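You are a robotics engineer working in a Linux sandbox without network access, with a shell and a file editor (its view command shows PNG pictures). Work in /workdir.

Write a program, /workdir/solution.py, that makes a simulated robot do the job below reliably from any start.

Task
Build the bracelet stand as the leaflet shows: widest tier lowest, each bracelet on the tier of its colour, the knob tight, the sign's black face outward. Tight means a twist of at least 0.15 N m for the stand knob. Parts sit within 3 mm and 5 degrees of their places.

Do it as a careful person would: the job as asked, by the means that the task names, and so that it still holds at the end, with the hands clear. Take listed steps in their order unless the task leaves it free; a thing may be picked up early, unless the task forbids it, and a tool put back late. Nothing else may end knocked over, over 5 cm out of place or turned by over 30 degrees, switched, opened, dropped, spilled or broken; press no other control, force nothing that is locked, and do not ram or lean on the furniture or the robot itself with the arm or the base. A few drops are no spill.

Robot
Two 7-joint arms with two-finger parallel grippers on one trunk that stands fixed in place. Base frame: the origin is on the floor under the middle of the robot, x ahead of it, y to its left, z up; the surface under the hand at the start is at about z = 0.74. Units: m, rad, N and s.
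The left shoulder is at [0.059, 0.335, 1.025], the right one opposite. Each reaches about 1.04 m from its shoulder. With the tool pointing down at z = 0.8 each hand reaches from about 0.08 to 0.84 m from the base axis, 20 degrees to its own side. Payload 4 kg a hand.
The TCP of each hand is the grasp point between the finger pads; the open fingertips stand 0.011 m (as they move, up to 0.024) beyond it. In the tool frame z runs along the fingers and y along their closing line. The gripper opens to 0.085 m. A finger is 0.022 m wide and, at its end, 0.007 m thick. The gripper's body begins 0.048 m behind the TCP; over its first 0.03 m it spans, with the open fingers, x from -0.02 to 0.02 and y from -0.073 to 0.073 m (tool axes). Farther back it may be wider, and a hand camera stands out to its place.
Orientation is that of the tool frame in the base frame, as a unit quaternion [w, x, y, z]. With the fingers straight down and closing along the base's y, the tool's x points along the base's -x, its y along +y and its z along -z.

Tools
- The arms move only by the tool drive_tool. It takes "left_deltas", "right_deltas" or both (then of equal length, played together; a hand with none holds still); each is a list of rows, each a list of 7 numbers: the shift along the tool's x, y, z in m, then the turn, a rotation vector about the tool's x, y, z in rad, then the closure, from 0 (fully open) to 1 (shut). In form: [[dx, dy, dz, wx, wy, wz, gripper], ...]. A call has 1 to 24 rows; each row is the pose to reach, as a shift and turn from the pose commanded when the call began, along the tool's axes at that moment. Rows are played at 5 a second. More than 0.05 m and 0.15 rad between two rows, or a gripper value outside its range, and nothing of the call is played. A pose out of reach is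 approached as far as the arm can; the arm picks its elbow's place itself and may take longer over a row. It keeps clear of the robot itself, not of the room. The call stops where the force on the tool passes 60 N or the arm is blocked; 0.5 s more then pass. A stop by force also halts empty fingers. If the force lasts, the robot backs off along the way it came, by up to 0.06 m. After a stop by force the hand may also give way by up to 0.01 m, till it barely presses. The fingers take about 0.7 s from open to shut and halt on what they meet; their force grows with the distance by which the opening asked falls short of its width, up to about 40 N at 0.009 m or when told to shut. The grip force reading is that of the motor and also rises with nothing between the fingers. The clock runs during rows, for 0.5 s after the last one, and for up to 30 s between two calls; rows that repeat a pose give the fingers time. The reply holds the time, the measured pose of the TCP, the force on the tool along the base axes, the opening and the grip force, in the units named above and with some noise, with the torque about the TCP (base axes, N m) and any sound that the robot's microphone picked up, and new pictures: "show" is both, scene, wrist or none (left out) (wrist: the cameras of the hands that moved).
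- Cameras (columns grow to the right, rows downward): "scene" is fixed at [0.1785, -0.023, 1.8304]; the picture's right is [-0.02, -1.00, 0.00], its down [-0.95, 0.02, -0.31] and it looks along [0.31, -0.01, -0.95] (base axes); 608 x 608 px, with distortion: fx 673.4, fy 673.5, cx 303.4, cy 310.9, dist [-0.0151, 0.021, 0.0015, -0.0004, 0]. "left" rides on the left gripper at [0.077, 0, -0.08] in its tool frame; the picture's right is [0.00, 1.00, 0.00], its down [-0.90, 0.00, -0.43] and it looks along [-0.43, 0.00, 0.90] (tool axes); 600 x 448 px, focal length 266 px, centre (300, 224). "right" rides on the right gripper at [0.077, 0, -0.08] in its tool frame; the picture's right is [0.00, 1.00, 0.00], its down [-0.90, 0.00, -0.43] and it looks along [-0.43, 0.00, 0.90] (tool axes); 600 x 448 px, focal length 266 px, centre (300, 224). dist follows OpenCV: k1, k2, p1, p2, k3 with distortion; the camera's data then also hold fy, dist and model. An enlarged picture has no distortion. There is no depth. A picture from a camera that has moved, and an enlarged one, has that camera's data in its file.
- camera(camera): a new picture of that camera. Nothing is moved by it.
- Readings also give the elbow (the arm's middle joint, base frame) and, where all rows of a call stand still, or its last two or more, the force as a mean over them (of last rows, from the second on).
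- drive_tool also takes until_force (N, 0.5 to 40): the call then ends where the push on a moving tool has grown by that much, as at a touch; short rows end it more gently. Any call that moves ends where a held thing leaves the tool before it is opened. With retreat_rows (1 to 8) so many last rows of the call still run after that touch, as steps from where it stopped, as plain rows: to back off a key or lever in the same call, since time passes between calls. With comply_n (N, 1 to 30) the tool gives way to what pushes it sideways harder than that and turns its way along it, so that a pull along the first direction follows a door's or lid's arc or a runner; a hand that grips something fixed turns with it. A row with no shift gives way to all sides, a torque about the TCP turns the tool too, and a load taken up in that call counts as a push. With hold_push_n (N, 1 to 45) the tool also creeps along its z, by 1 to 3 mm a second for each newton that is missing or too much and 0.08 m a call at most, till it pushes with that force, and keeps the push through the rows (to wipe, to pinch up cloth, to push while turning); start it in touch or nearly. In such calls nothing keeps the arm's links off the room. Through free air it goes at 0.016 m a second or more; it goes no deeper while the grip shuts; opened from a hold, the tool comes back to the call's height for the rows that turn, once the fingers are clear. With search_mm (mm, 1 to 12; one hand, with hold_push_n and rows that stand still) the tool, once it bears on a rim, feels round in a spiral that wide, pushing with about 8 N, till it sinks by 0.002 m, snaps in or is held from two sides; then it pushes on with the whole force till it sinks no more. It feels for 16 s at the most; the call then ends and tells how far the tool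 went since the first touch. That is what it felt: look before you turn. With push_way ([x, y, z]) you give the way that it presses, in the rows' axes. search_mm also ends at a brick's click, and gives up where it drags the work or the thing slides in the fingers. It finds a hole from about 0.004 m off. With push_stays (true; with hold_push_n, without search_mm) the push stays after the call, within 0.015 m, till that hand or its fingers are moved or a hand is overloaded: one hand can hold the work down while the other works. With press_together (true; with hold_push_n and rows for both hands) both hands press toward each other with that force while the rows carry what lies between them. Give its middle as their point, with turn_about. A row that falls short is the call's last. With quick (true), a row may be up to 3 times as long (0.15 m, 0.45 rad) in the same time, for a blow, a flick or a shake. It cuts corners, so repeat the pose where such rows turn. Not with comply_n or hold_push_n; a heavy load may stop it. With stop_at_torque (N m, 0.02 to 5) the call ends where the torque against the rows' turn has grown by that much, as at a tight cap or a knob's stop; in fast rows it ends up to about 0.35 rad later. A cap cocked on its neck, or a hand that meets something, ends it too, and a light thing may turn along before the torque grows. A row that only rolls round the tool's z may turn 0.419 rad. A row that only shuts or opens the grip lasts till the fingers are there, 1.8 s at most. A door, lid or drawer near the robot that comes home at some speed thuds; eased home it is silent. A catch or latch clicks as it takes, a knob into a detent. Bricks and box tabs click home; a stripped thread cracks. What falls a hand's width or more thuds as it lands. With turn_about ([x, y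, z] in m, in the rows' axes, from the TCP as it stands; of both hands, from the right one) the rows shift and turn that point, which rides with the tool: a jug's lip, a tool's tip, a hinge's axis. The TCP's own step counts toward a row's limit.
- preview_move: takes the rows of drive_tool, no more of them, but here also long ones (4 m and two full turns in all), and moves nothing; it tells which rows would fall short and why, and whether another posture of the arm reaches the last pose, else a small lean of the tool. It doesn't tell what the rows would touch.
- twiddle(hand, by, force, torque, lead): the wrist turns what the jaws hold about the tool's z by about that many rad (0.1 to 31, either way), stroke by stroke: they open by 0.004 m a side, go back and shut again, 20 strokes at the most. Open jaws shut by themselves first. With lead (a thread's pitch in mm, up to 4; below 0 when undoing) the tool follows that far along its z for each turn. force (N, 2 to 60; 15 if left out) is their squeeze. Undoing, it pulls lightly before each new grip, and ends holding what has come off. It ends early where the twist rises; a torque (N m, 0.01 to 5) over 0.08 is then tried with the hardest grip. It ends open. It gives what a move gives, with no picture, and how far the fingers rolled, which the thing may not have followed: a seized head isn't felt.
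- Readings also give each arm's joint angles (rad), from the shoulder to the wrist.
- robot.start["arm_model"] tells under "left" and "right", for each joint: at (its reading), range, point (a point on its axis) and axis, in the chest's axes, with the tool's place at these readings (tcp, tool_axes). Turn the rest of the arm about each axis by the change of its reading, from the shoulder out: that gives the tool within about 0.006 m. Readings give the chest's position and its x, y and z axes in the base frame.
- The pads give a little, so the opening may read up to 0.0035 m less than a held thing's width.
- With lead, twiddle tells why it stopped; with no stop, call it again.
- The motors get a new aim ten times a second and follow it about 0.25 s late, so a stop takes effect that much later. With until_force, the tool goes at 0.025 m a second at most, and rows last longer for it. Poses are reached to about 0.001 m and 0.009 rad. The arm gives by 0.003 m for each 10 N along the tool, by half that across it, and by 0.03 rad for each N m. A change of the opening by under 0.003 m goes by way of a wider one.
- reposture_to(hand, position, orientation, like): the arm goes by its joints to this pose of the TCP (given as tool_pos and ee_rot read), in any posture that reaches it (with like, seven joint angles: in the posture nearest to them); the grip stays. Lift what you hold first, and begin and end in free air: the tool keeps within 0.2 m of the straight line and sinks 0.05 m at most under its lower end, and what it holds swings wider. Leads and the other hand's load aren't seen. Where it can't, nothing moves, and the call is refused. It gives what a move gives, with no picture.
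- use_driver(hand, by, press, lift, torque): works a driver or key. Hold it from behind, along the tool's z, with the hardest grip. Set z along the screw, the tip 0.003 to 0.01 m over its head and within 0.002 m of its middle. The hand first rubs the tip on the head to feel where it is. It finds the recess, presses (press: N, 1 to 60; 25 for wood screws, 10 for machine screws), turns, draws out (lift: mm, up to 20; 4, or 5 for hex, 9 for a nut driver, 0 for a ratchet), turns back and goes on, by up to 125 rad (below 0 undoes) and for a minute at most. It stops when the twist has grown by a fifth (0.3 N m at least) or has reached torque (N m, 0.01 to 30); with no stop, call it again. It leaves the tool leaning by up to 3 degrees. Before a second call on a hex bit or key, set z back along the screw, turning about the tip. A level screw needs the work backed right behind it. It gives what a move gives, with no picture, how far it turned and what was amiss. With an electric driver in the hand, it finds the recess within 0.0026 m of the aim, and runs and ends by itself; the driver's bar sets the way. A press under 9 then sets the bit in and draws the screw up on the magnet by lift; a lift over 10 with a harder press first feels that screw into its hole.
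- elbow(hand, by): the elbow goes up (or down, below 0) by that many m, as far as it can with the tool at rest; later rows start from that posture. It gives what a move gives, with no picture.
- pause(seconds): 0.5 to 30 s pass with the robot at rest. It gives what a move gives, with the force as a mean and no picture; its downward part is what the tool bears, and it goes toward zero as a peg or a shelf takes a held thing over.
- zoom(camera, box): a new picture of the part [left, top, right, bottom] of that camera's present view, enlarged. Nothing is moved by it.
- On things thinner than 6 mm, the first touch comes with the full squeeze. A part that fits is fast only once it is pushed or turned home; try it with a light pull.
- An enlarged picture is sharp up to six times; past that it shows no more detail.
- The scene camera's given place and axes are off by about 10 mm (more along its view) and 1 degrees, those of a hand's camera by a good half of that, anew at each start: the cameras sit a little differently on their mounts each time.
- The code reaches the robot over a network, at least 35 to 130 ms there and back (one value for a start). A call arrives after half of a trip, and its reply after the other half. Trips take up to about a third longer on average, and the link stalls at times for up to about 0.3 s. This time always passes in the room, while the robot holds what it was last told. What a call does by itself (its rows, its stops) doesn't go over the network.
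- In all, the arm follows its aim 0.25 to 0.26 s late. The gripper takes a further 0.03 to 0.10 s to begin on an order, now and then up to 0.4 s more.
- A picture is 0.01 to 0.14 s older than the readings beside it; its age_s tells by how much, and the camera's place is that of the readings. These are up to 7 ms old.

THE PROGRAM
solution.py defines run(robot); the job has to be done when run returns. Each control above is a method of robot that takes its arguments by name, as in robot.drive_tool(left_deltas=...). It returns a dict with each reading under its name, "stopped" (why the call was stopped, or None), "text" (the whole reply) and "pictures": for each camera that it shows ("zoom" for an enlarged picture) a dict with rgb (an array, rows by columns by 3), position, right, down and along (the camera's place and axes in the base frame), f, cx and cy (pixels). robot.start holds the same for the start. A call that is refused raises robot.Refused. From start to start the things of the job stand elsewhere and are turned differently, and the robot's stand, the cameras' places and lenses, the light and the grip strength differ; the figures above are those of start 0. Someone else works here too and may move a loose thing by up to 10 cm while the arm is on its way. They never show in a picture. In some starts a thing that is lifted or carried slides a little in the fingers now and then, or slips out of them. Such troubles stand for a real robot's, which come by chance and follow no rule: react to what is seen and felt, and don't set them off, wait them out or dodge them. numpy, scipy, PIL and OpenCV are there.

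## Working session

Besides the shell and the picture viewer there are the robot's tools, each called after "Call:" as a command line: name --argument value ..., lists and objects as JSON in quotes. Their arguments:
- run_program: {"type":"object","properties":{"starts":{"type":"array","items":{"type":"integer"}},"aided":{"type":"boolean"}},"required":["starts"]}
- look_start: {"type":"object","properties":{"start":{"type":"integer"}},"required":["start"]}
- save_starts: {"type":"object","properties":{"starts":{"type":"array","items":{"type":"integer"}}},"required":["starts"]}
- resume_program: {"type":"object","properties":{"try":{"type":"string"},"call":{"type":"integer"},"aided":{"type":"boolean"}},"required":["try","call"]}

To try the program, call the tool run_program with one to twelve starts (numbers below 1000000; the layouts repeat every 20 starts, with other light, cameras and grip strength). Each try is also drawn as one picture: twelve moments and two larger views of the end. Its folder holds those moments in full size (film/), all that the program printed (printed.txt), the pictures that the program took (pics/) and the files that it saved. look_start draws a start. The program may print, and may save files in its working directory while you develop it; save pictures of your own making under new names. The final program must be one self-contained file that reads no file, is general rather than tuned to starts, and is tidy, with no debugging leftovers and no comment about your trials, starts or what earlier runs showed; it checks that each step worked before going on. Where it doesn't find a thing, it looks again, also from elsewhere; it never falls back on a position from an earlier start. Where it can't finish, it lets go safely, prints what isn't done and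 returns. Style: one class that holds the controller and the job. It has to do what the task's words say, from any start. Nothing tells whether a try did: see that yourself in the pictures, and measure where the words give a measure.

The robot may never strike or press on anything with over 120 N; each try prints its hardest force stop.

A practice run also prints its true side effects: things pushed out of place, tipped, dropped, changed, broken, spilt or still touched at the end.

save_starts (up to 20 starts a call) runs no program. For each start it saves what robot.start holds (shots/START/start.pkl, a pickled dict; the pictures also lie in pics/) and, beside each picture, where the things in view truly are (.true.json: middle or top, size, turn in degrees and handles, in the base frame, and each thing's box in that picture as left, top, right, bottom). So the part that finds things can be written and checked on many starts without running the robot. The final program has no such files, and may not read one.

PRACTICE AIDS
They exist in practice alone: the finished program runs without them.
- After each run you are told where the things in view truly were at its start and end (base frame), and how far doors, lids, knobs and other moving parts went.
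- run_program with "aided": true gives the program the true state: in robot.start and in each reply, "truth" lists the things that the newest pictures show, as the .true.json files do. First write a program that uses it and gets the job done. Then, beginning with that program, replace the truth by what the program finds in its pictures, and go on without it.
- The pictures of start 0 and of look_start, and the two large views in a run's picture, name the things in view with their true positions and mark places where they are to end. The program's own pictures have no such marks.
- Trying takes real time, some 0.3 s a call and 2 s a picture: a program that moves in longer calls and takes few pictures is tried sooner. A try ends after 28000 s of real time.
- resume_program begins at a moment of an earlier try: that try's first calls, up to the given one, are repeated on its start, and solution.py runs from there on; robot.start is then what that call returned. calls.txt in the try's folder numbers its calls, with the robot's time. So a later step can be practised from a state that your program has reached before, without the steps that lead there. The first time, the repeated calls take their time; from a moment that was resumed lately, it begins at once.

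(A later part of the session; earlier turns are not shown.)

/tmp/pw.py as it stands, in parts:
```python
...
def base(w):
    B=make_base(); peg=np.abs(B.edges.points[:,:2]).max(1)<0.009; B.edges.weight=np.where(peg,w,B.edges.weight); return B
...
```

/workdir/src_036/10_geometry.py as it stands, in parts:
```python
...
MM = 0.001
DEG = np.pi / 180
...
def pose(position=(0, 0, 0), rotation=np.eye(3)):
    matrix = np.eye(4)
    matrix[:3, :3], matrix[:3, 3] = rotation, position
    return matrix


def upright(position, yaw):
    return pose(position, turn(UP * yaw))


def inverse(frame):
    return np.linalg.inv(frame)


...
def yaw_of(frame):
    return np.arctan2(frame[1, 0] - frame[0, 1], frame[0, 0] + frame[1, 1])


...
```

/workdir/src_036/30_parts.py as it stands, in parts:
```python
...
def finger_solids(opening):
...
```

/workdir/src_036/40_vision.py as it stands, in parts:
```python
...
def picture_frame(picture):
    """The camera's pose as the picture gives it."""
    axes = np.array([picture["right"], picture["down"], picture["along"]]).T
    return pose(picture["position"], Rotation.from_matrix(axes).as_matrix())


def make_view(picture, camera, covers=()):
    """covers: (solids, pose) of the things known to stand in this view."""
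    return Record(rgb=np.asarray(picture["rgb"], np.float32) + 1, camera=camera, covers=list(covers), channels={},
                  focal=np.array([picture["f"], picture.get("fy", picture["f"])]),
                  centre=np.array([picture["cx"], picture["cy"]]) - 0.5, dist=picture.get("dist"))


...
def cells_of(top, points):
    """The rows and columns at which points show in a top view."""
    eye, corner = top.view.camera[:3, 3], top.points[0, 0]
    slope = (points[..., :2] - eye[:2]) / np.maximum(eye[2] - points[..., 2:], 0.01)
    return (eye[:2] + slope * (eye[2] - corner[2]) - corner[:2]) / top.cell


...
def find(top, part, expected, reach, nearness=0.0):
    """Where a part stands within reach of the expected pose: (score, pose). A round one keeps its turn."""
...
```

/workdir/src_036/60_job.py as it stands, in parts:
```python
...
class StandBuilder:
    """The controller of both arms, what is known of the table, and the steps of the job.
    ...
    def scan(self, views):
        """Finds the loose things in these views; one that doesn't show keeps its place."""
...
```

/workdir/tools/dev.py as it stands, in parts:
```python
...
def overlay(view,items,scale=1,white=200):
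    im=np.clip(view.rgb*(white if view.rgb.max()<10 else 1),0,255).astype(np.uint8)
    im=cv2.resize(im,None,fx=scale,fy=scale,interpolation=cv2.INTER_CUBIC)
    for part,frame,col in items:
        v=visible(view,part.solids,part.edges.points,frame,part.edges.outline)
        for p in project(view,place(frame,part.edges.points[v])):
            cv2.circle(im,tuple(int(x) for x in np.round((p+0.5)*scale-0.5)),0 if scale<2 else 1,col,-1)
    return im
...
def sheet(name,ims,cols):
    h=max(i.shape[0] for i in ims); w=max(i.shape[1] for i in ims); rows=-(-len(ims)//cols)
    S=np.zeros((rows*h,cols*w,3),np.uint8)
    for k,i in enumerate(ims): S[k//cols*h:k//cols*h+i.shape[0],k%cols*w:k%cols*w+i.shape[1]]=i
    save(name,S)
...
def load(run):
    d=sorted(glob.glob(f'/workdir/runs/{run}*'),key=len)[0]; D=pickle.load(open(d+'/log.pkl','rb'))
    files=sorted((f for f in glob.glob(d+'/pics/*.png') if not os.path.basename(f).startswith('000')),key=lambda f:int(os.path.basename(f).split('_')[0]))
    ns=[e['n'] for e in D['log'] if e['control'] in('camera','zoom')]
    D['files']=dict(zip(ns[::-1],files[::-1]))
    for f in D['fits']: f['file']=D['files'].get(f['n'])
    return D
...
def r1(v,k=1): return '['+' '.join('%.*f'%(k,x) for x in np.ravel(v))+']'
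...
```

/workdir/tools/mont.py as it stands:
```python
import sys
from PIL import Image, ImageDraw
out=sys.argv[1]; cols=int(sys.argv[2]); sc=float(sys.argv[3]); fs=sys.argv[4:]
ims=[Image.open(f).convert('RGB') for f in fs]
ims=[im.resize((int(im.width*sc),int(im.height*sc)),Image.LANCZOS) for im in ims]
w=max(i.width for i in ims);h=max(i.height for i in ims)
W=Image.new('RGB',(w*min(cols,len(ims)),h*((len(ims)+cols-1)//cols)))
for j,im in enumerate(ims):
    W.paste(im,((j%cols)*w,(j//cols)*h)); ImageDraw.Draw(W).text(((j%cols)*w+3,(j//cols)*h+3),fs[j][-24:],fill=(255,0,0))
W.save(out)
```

View /workdir/runs/037_start1039/film.png

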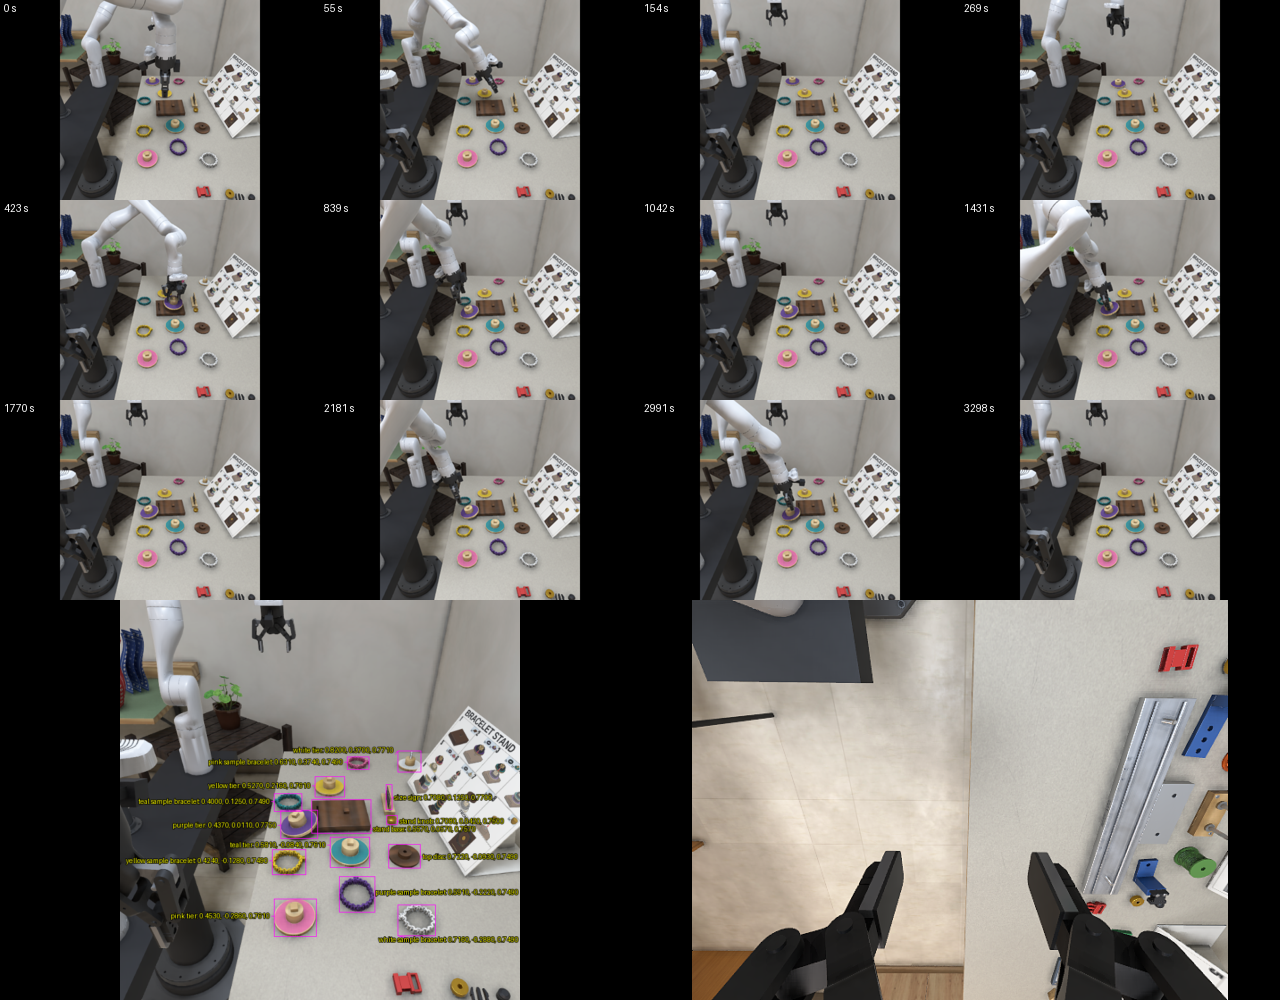

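```bash
cd /workdir && cat src/50_plan.py
```

```text
# ---------------------------------------------------------------- reach and clearance

SIDE = {"left": 1, "right": -1}
UPPER_ARM, FOREARM, WRIST_TO_TCP = 0.4208, 0.3144, 0.3095
ELBOW_SWIVEL = 20 * DEG
REST_JOINTS = [-1.4, 0.3, -1.1, 1.6, 0.3, 1.4, 1.9]
TRUNK_CLOUD = np.mgrid[-0.1:0.15:0.003, -0.45:0.45:0.003, 0.9:1].reshape(3, -1).T
MAP_CELL, MAP_CORNER, MAP_SHAPE = 3 * MM, np.array([-0.2, -1.0]), (480, 660)
ROW_SHIFT, ROW_TURN, ROWS_A_CALL = 0.044, 0.12, 18
TIPPED = 8 * DEG                          # the lean from which a part no longer counts as upright
HOPELESS = 70                             # the cost from which a pose isn't tried


def shoulder_of(hand):
    return np.array([0.06, 0.335 * SIDE[hand], 1.025])


def rest_pose(hand):
    return pose((0.33, 0.55 * SIDE[hand], 1.1), attitude(SIDE[hand] * np.pi / 2))


def posture(hand, tools):
    """The elbow-up postures for these tool poses; strain is 0 at ease and 1 at a joint's limit."""
    shoulder, along = shoulder_of(hand), tools[..., :3, 2]
    wrist = tools[..., :3, 3] - WRIST_TO_TCP * along
    stretch = np.linalg.norm(wrist - shoulder, axis=-1)
    ray = unit(wrist - shoulder)
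    leftward = unit(np.cross(UP, ray))
    swivel = (ELBOW_SWIVEL * SIDE[hand] - 0.9 * dot(along, leftward))[..., None]
    out = np.cos(swivel) * np.cross(ray, leftward) + np.sin(swivel) * leftward
    foot = (UPPER_ARM ** 2 - FOREARM ** 2 + stretch ** 2) / (2 * stretch)
    elbow = shoulder + ray * foot[..., None] + out * np.sqrt(np.maximum(UPPER_ARM ** 2 - foot ** 2, 0))[..., None]
    forearm = unit(wrist - elbow)
    elbow_axis, bent = np.cross(out, ray), np.cross(forearm, along)
    hinge = unit(bent * np.sign(dot(bent, elbow_axis))[..., None] + 0.3 * elbow_axis)
    twist = np.arccos(np.clip(dot(hinge, elbow_axis), -1, 1))
    bend = np.arccos(np.clip(dot(forearm, along), -1, 1))
    roll = np.arctan2(dot(hinge, tools[..., :3, 0]), -dot(hinge, tools[..., :3, 1]))
    limits = ((stretch, 0.66, 0.722), (stretch, 0.36, 0.27), (twist, 0.8, 1.2), (bend, 1.7, 1.98),
              (np.abs(roll), 2.2, 2.9))
    strain = np.max([(value - easy) / (limit - easy) for value, easy, limit in limits], 0).clip(0)
    return Record(effort=2 * strain ** 2 + 20 * (strain > 1), roll=roll, elbow=elbow, wrist=wrist)


def map_cells(points):
    cells = np.clip(((points[..., :2] - MAP_CORNER) / MAP_CELL).astype(int), 0, np.array(MAP_SHAPE) - 1)
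    return cells[..., 0], cells[..., 1]


def height_map(points):
    heights = np.zeros(MAP_SHAPE, np.float32)
    points = points[np.argsort(points[:, 2])]
    heights[map_cells(points)] = points[:, 2]
    return heights


def distance_to_edge(region):
    return cv2.distanceTransform(np.uint8(region), cv2.DIST_L2, 5) * MAP_CELL


def depth_within(points):
    """How far each cell of the map lies within the outline of these points; below 0 outside it."""
    outline = cv2.convexHull(np.int32(np.column_stack(map_cells(points)[::-1])))
    area = cv2.fillConvexPoly(np.zeros(MAP_SHAPE, np.uint8), outline, 1)
    return distance_to_edge(area) - distance_to_edge(1 - area)


def widened(heights, margin):
    size = 2 * round(margin / MAP_CELL) + 1
    return cv2.dilate(heights, cv2.getStructuringElement(cv2.MORPH_ELLIPSE, (size, size))) + min(margin, 0.02)


def rise_needed(heights, hand, body, tool):
    """How far the tool has to rise for the hand's body and the forearm to be over the heights."""
    arm = posture(hand, tool)
    points = np.vstack([place(tool, body), np.linspace(arm.wrist, arm.elbow, 30) - 0.07 * UP])
    return (heights[map_cells(points)] - points[:, 2]).max()


def crowding(heights, level=0.0):
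    """A function that gives the cost of a tool pose: the nearer to things that rise over this level, the more."""
    maps = [(widened(heights * (heights > level), margin * MM), cost)
            for margin, cost in ((21, 0), (12, 0.5), (6, 2), (3, 5), (0, 10))]

    def cost_of(hand, body, tool):
        for wide, cost in maps:
            rise = rise_needed(wide, hand, body, tool)
            if rise <= 0:
                return cost
        return 25 + rise / MM

    return cost_of


def cheapest(costs, more_cost):
    """The index with the least cost, where the slow more_cost(*index) is added only as far as needed."""
    least, best = HOPELESS, None
    for flat in np.argsort(costs, axis=None):
        index = np.unravel_index(flat, costs.shape)
        if costs[index] >= least:
            break
        cost = costs[index] + more_cost(*index)
        if cost < least:
            least, best = cost, index
    if best is None:
        raise RuntimeError("no hand can get at it")
    return best


def swing(hand, start, goal, angle, ease, leaning):
    """Poses from start to goal round the shoulder, yawing by angle.

    An ease under 1 changes the reach early. leaning is the share of the way in which the tool
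    gives up its first tilt, and that in which it takes on its last.
    """
    centre = shoulder_of(hand) * [1, 1, 0]
    (x0, y0, z0), (x1, y1, z1) = start[:3, 3] - centre, goal[:3, 3] - centre
    first, last = (turn_vector(attitude(tool_yaw(tool)).T @ tool[:3, :3]) for tool in (start, goal))
    count = int(max(apart(start, goal) / 0.035, np.hypot(angle, np.linalg.norm(last - first)) / 0.11)) + 2
    path = []
    for share in np.linspace(0, 1, count):
        eased = share ** ease if ease >= 1 else 1 - (1 - share) ** (1 / ease)
        radius = np.interp(eased, (0, 1), (np.hypot(x0, y0), np.hypot(x1, y1)))
        bearing = np.interp(share, (0, 1), (np.arctan2(y0, x0), np.arctan2(y1, x1)))
        position = centre + [radius * np.cos(bearing), radius * np.sin(bearing), z0 + (z1 - z0) * share]
        tilt = first * ramp(share, leaning, 0) + last * ramp(share, 1 - leaning, 1)
        path.append(pose(position, attitude(tool_yaw(start) + angle * share) @ turn(tilt)))
    path = np.array(path)
    arm = posture(hand, path[1:-1]).wrist - shoulder_of(hand)
    stretch = np.linalg.norm(arm, axis=1, keepdims=True)
    path[1:-1, :2, 3] += unit(arm[:, :2]) * (np.clip(stretch, 0.31, 0.7) - stretch)
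    return path


def route(hand, start, goal, body, heights):
    """The easiest way from start to goal that keeps the body over the heights."""
    short = wrapped(tool_yaw(goal) - tool_yaw(start))
    options = []
    for angle in (short, short - np.copysign(2 * np.pi, short)):
        for ease, leaning in ((1, 1), (0.4, 1), (2.5, 1), (1, 0.3), (0.4, 0.3), (2.5, 0.3)):
            path = swing(hand, start, goal, angle, ease, leaning)
            needed = path[:, 2, 3] + [max(rise_needed(heights, hand, body, tool), 0) for tool in path]
            rows = np.arange(len(path))
            path[:, 2, 3] = (needed - 0.035 * np.maximum(np.abs(rows - rows[:, None]) - 1, 0)).max(1)
            effort = posture(hand, path).effort.max()
            options.append((effort + 0.02 * len(path) + 3 * path[:, 2, 3].max() + 0.1 * (ease != 1), list(path)))
            if effort < 1:
                break
    path = min(options, key=lambda option: option[0])[1]
    # A pose is repeated where the way bends, since the arm follows late and would cut the corner.
    if apart(start, path[0]) > 0.005:
        path.insert(0, path[0])
    return path + [path[-1]] * int(apart(goal, path[-1]) > 0.005) + [goal]


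def in_rows(poses):
    """The poses after the first, with as many between them as the limits of a row ask for."""
    rows = []
    for first, second in zip(poses, poses[1:]):
        step = difference(first, second)
        count = int(max(np.linalg.norm(step[:3]) / ROW_SHIFT, np.linalg.norm(step[3:]) / ROW_TURN)) + 1
        rows += [nudged(first, step * (i + 1) / count) for i in range(count)]
    return rows


def grasp_at(point, rotation, width):
    """The tool pose whose pads hold this point near their tips."""
    return pose(point - rotation[:, 2] * (fingertip(width) - 7 * MM), rotation)


def width_of(part, grasp):
    """How wide a part is between the fingers; the sign may be held along any of its axes."""
    return SIGN_SIZE[np.argmax(np.abs(grasp[:3, 1]))] * MM if part.kind == "sign" else part.width


def room_for(width):
    return min(width + (10 if width < 12 * MM else 20) * MM, FULL_OPENING)


def lowest(points, frames):
    """The height of the lowest of these points, in each of these frames."""
    return (frames[..., 2, :3] @ points.T).min(-1) + frames[..., 2, 3]


def grasps_of(part):
    """The tool poses that hold a part, in its own frame, and what each costs."""
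    options = []
    if part.kind == "sign":
        for side in (-1, 1):
            for lean in (45, 50, 55, 60, 65):
                grasp = grasp_at(np.array([0, 20 * side, 36]) * MM, attitude(side * np.pi / 2, -lean * DEG), part.width)
                options.append((grasp, 0.01 * lean))
    else:
        for yaw in np.arange(0, 360, 10) * DEG:
            off_knot = abs(np.sin(yaw)) if part.kind == "bracelet" else 0
            for tilt in np.array((0, -12, 12, -24, 24)) * DEG:
                height = part.floor + 7 * MM * np.cos(tilt) + 9 * MM * abs(np.sin(tilt))
                if off_knot < 0.8:
                    options.append((grasp_at(UP * height, attitude(yaw, tilt), part.width),
                                    (20 if part.kind == "knob" else 6) * tilt ** 2 + 0.5 * off_knot))
    return tuple(np.array(column) for column in zip(*options))


def ground_of(part, frame):
    """How low the fingertips may go on a part in this pose."""
    return frame[2, 3] + part.floor if lean_of(frame) < TIPPED else lowest(part.cloud, frame) + MM


def turning_grasps(part):
    """The tool poses, in a part's frame, that close about level on it as it lies, and what each costs.

    Where room is short, a small part can be taken with the edges of the pads, and the knob from any side.
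    """
    options = [] if part.kind in SMALL_PARTS else [(grasp, 0) for grasp in grasps_of(part)[0]]
    axes, bearing = part.pose[:3, :3].T, np.arctan2(part.pose[1, 2], part.pose[0, 2])
    closings = {"sign": [*axes, *-axes], "knob": [turn(UP * (bearing + yaw * DEG))[:, 0] for yaw in range(0, 360, 10)]}
    for across in closings.get(part.kind, []):
        down, skew = unit(across * across[2] - UP + 1e-6), abs(across @ axes[2]) * (part.kind == "knob")
        for tilt in np.arange(-60, 61, 5 if part.kind == "sign" else 10) * DEG:
            rotation = turn(across * tilt) @ np.c_[np.cross(across, down), across, down]
            width = width_of(part, inverse(part.pose) @ pose(rotation=rotation))
            for aside in (0, -7, 7):
                tool = grasp_at(place(part.pose, UP * part.waist) + rotation[:, 0] * aside * MM, rotation, width)
                lift = max(ground_of(part, part.pose) - lowest(finger_cloud(width), tool), 0)
                options.append((inverse(part.pose) @ shifted(tool, UP * lift), 6 * skew ** 0.5 + 0.5 * abs(aside)))
    grasps, costs = (np.array(column) for column in zip(*options))
    slopes = np.abs((part.pose @ grasps)[:, 2, 1])
    level = slopes < slopes.min() + 0.15
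    return grasps[level], costs[level]


def resting_poses(part, spot, yaws):
    """The poses at a spot in which a part can be left: upright or, if it is small, also on its sides or its top."""
    ways = ((0, 0), (90, 0), (90, 90), (90, 180), (90, 270), (180, 0)) if part.kind in SMALL_PARTS else ((0, 0),)
    rests = [pose(spot, turn(UP * yaw) @ turn((0, lean * DEG, 0)) @ turn(UP * spin * DEG))
             for lean, spin in ways for yaw in yaws]
    return np.array([shifted(rest, UP * max(spot[2] - lowest(part.cloud, rest), 0)) for rest in rests])


def righting_cost(rest, crowd):
    """What it will cost to set a part upright that is left in this pose."""
    top = rest[:3, 2]
    if abs(top[2]) > 0.5:
        return 0 if top[2] > 0 else 35
    bearing, body = np.arctan2(top[1], top[0]), hand_cloud(FULL_OPENING)
    tools = [pose(rest[:3, 3] + UP * 0.02, attitude(bearing + yaw * DEG, tilt * DEG))
             for yaw, tilt in ((0, -50), (180, 40))]
    return 8 + min(posture(hand, tool).effort + crowd(hand, body, tool) for hand in HANDS for tool in tools)


def awkwardness(tools, table_z):
    """What it costs that the tool leans in these poses, above all to its side, and that the palm nears the table."""
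    leaning = 3 * (1 + tools[..., 2, 2]) + 30 * np.maximum(np.abs(tools[..., 2, 1]) - 0.1, 0)
    return leaning + 2 * np.maximum(table_z + 0.02 - lowest(PALM_CLOUD, tools), 0) / MM


def aimed(spot, yaw, tilt, distance, right=0.0, down=0.0):
    """The tool pose whose camera sees a spot from this distance, off its axis by these slopes."""
    rotation = attitude(yaw, tilt)
    ray = unit(CAMERA_AXIS + [0, right, 0] + down * np.cross(CAMERA_AXIS, [0, 1, 0]))
    return pose(spot - rotation @ (CAMERA_PLACE + distance * ray), rotation)


def viewpoints(part):
    """Tool poses from which a part can be measured, and what each costs."""
    tilts = (15, 3, -10) if part.lost else {"tier": (17, 5), "sign": (20, 0, -20, -40)}.get(part.kind, (-17, -5))
    spot, near = place(part.pose, part.cloud.mean(0)), 0.23 if part.lost else 0.21 if part.kind == "tier" else 0.19
    options = []
    for yaw in np.arange(0, 360, 15) * DEG:
        for rank, tilt in enumerate(tilts):
            for distance, cost in ((near, 0), (0.3, 1.5)):
                tool = aimed(spot, yaw, tilt * DEG, distance)
                facing = unit(place(inverse(part.pose) @ tool, CAMERA_PLACE))[0]
                off_face = 2 * (facing > 0) + 8 * ramp(abs(facing), 0.3, 0.1) ** 2
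                options.append((tool, cost + (off_face if part.kind == "sign" and not part.lost else rank)))
    return tuple(np.array(column) for column in zip(*options))


def vantage(part, tools, rise=0.07):
    """From where a hand that holds a part for these placing poses sees the stand past it."""
    result = np.array(tools)
    across, along = result[..., :3, 0], result[..., :3, 2]
    if part.kind == "sign":
        result[..., :3, 3] += UP * (part.entry + 0.04) - rise * unit(along * (1, 1, 0))
    else:
        back = (part.entry + rise + CAMERA_PLACE[0] * across[..., 2:]) / along[..., 2:]
        result[..., :3, 3] += back * along - CAMERA_PLACE[0] * across
    return result
```

```bash
cd /workdir && F=$(ls runs/037_start1039/pics/*.png | sort -t/ -k4 -n | awk -F/ '{split($4,a,"_"); if (a[1]+0>=93) print}' | head -36); echo $F | xargs -n1 basename | tr '\n' ' '; python tools/mont.py pics/a.png 4 0.75 $(echo $F | cut -d' ' -f1-12); python tools/mont.py pics/b.png 4 0.7 $(echo $F | cut -d' ' -f21-32)
```

```text
093_left.png 099_right.png 105_left.png 106_zoom.png 109_left.png 117_left.png 130_left.png 136_right.png 142_left.png 143_zoom.png 146_left.png 154_left.png 165_left.png 171_right.png 176_left.png 177_zoom.png 182_left.png 183_zoom.png 186_left.png 187_zoom.png 193_left.png 194_zoom.png 197_left.png 205_left.png 221_left.png 232_left.png 244_left.png 264_left.png 269_right.png 276_right.png 277_zoom.png 281_right.png 282_zoom.png 286_right.png 287_zoom.png 294_right.png 
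```

View /workdir/pics/a.png

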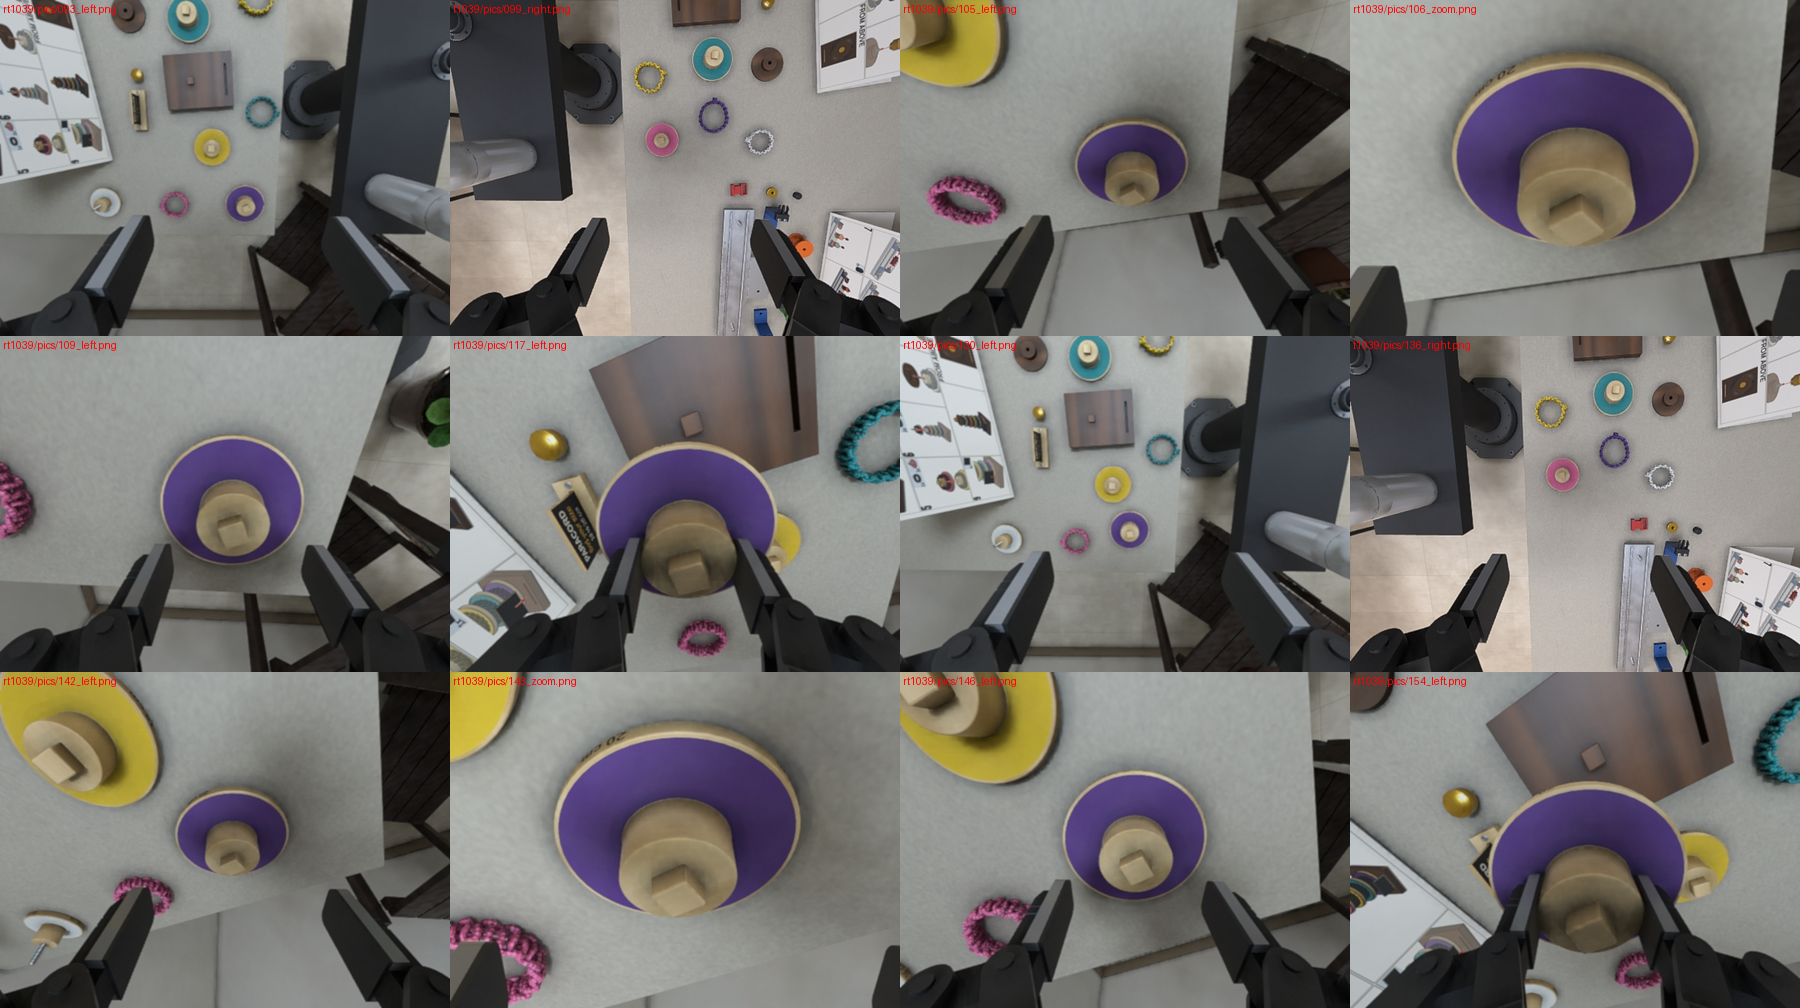

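View /workdir/pics/b.png

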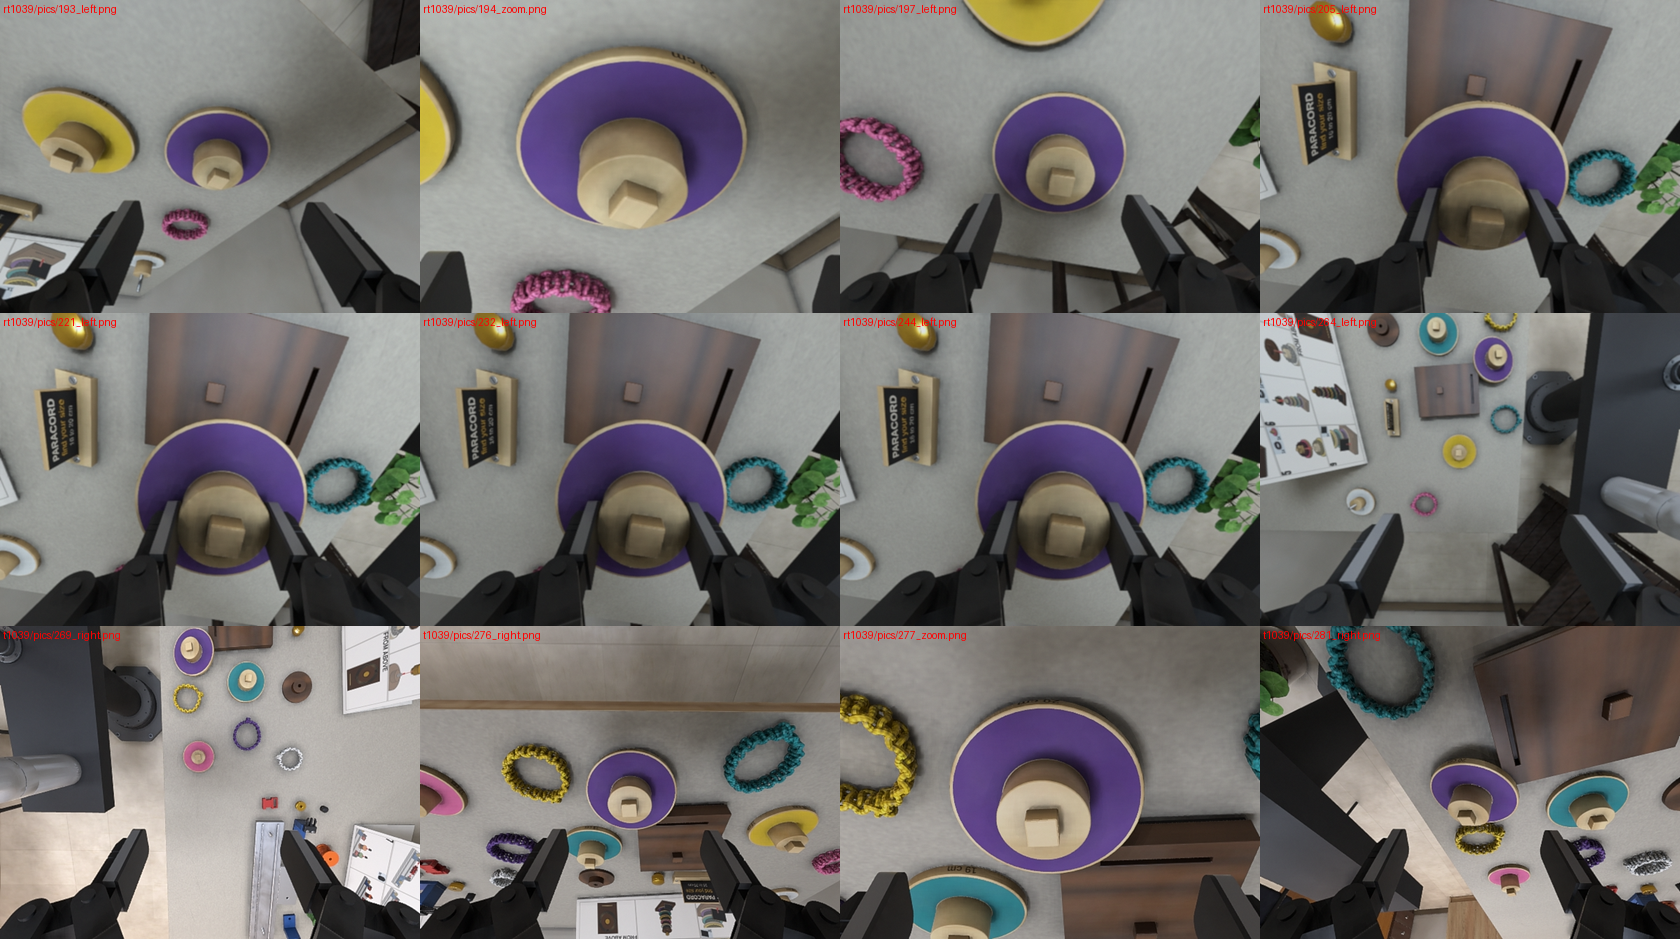

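```bash
cd /workdir && ls tools; sed -n 20,60p tools/dev.py; cat runs/037_start1039/pics/093_left.json; cat runs/037_start1039/pics/000_left.json; cat tools/signview.py | head -40
```

```text
blocked.py
build.sh
cases.py
dev.py
diffcheck.py
ed.py
endviews.py
events.py
explib.py
geo.py
knobcheck.py
knobpose.py
loctest.py
mont.py
overviews.py
parkedtest.py
plancheck.py
restcheck.py
show.py
signview.py
sixtest.py
summ.sh
surveytest.py
views.py
yaw.py
    return im
def save(name,im): cv2.imwrite(name,im[...,::-1])
def sheet(name,ims,cols):
    h=max(i.shape[0] for i in ims); w=max(i.shape[1] for i in ims); rows=-(-len(ims)//cols)
    S=np.zeros((rows*h,cols*w,3),np.uint8)
    for k,i in enumerate(ims): S[k//cols*h:k//cols*h+i.shape[0],k%cols*w:k%cols*w+i.shape[1]]=i
    save(name,S)
def label(im,s): cv2.putText(im,s,(3,14),0,0.5,(255,0,0),1); return im
PARTS={p.name:p for p in [make_base(),make_disc(),make_knob(),make_sign(),make_holder()]+[make_tier(i) for i in range(5)]+[make_bracelet(i) for i in range(5)]}
import os
def load(run):
    d=sorted(glob.glob(f'/workdir/runs/{run}*'),key=len)[0]; D=pickle.load(open(d+'/log.pkl','rb'))
    files=sorted((f for f in glob.glob(d+'/pics/*.png') if not os.path.basename(f).startswith('000')),key=lambda f:int(os.path.basename(f).split('_')[0]))
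    ns=[e['n'] for e in D['log'] if e['control'] in('camera','zoom')]
    D['files']=dict(zip(ns[::-1],files[::-1]))
    for f in D['fits']: f['file']=D['files'].get(f['n'])
    return D
def view_of(f): return Record(rgb=cv2.imread(f['file'])[...,::-1].astype(np.float32)+1,channels={},**f['view'])
def r1(v,k=1): return '['+' '.join('%.*f'%(k,x) for x in np.ravel(v))+']'
def crop(view,items,point,rad,size=400):
    c=project(view,point); r=rad*pixels_per_metre(view,point); k=size/(2*r)
    M=np.array([[k,0,size/2-k*c[0]],[0,k,size/2-k*c[1]]]); im=cv2.warpAffine(np.clip(view.rgb,0,255).astype(np.uint8),M,(size,size),flags=cv2.INTER_CUBIC)
    for part,frame,col in items:
        v=visible(view,part.solids,part.edges.points,frame,part.edges.outline)
        for p in project(view,place(frame,part.edges.points[v]))*k+M[:,2]: cv2.circle(im,tuple(int(round(x)) for x in p),1,col,-1)
    return im
def scatter(x,y,c=None,name='',size=380):
    im=np.full((size,size,3),255,np.uint8); x,y=np.array(x,float),np.array(y,float)
    X=30+(x-x.min())/(np.ptp(x)+1e-9)*(size-40); Y=size-25-(y-y.min())/(np.ptp(y)+1e-9)*(size-50)
    C=cv2.applyColorMap(np.uint8((c-c.min())/(np.ptp(c)+1e-9)*255)[:,None],cv2.COLORMAP_JET)[:,0,::-1] if c is not None else np.zeros((len(x),3))
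    for a,b,k in zip(X,Y,C): cv2.circle(im,(int(a),int(b)),2,tuple(int(v) for v in k),-1)
    cv2.putText(im,'%s x %.2f..%.2f y %.2f..%.2f'%(name,x.min(),x.max(),y.min(),y.max()),(3,14),0,0.4,(0,0,0),1); return im
{"position": [0.4887, 0.1682, 1.2867], "right": [-1.0, 0.0024, 0.0042], "down": [0.0032, 0.9824, 0.1868], "along": [-0.0036, 0.1868, -0.9824], "f": 266.3, "cx": 300.0, "cy": 224.0, "age_s": 0.042}{"position": [0.4388, 0.3548, 1.1057], "right": [0.0009, 1.0, 0.0016], "down": [0.9035, -0.0015, 0.4286], "along": [0.4286, 0.001, -0.9035], "f": 266.3, "cx": 300.0, "cy": 224.0, "age_s": 0.026}exec(open('/workdir/tools/plancheck.py').read().split("if __name__")[0])
for i in range(20):
    b=setup(i)
    if b.base.pose is None or b.holder.pose is None: 
        for j in range(i,420,20):
            if os.path.exists(f'/workdir/shots/{j}'):
                b=setup(j)
                if all(t.pose is not None for t in (b.base,b.holder,b.leaflet)): break
    for p in b.steps[:-1]: p.pose=b.base.pose@p.seat; p.mounted=True
    p=b.sign; out=[]
    def view(h,g):
        v=b.viewpoint(h,p,p.pose@g); f=unit(place(inverse(p.pose)@v,CAMERA_PLACE))[0]
        out.append('%s face %.2f eff %.1f crowd %.1f d %.2f'%(h[0],f,posture(h,v).effort,crowding(b.heights())(h,hand_cloud(b.opening[h]),v),np.linalg.norm(place(v,CAMERA_PLACE)-p.pose[:3,3])))
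    for _ in range(3):
        if not b.ready(p): reset(b); h,g,k=b.plan_turning(p,HANDS); view(h,g); turning(b,p)
    reset(b); h,g,seat=b.plan(p,HANDS); view(h,g); p.pose=b.base.pose@seat; b.opening[h]=0.015; view(h,g)
    print(i,' | '.join(out),flush=True)
```

Call:
save_starts --starts '[1039,1044,1041,1048,1033]'

```text
shots/1039: start.pkl, pics/000_scene.true.json, pics/000_right.true.json, pics/000_left.true.json
shots/1044: start.pkl, pics/000_scene.true.json, pics/000_right.true.json, pics/000_left.true.json
shots/1041: start.pkl, pics/000_scene.true.json, pics/000_right.true.json, pics/000_left.true.json
shots/1048: start.pkl, pics/000_scene.true.json, pics/000_right.true.json, pics/000_left.true.json
shots/1033: start.pkl, pics/000_scene.true.json, pics/000_right.true.json, pics/000_left.true.json
```

```bash
cd /workdir && cat > tools/replay.py <<'E'
exec(open('/workdir/tools/dev.py').read())
def pic(f):
    j=json.load(open(f[:-4]+'.json')); j['rgb']=cv2.imread(f)[...,::-1]; return j
def builder(start): return StandBuilder(Record(start=pickle.load(open(f'/workdir/shots/{start}/start.pkl','rb'))))
def handview(b,f,w=0.085):
    h='left' if 'left' in f else 'right'; p=pic(f); C=picture_frame(p)
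    return make_view(p,C,[(finger_solids(w),C@inverse(b.mount[h]))])
def say(F): return r1(F[:3,3]/MM,0)+' yaw %.1f'%np.degrees(yaw_of(F))
E
cat > /tmp/r.py <<'E'
exec(open('/workdir/tools/replay.py').read())
b=builder(1039); d='/workdir/runs/037_start1039/pics/'
print('true',say(upright((0.557,0.057,0.74),4*DEG)@pose((0.019,0,0))))
ims=[]
sp=b.spot
def spy(top,thing,search):
    r=sp(top,thing,search)
    if thing is b.base:
        f=find(top,thing,*search); print('  find %.2f'%f[0],say(f[1]),'-> %.2f'%r[0],say(r[1]))
        if len(ims)<6:
            c=np.round(cells_of(top,np.array([.557,.057,.76]))).astype(int)
            ims.append(cv2.resize(np.uint8(np.dstack([top.maps['walnut'],top.maps['slot'],top.seen*0.3])[c[0]-100:c[0]+100,c[1]-100:c[1]+100]*255),None,fx=2,fy=2))
            ims.append(overlay(top.view,[(thing,f[1],(255,0,0)),(thing,r[1],(0,255,0))]))
    return r
b.spot=spy
for pair in (('093_left','099_right'),('130_left','136_right'),('165_left','171_right'),('264_left','269_right')):
    b.scan([handview(b,d+n+'.png') for n in pair]); print(pair,say(b.base.pose))
sheet('/workdir/pics/a.png',ims,2)
E
python /tmp/r.py
```

```text
true [576 58 740] yaw 4.0
  find 0.50 [572 38 740] yaw -90.0 -> 0.50 [573 35 740] yaw -86.5
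  find 0.37 [584 24 740] yaw 12.0 -> 0.37 [584 26 740] yaw 8.7
('093_left', '099_right') [573 35 740] yaw -86.5
  find 0.49 [572 38 740] yaw -89.5 -> 0.49 [573 35 740] yaw -86.7
  find 0.15 [562 4 740] yaw -53.5 -> 0.15 [564 5 740] yaw -53.4
('130_left', '136_right') [573 35 740] yaw -86.5
  find 0.51 [572 38 740] yaw -89.5 -> 0.51 [573 36 740] yaw -86.5
  find 0.17 [564 14 740] yaw -53.5 -> 0.17 [565 15 740] yaw -52.9
('165_left', '171_right') [573 35 740] yaw -86.5
  find 0.50 [572 38 740] yaw -89.5 -> 0.50 [573 35 740] yaw -86.7
  find 0.17 [568 14 740] yaw -53.5 -> 0.17 [570 15 740] yaw -52.5
('264_left', '269_right') [573 35 740] yaw -86.5
```

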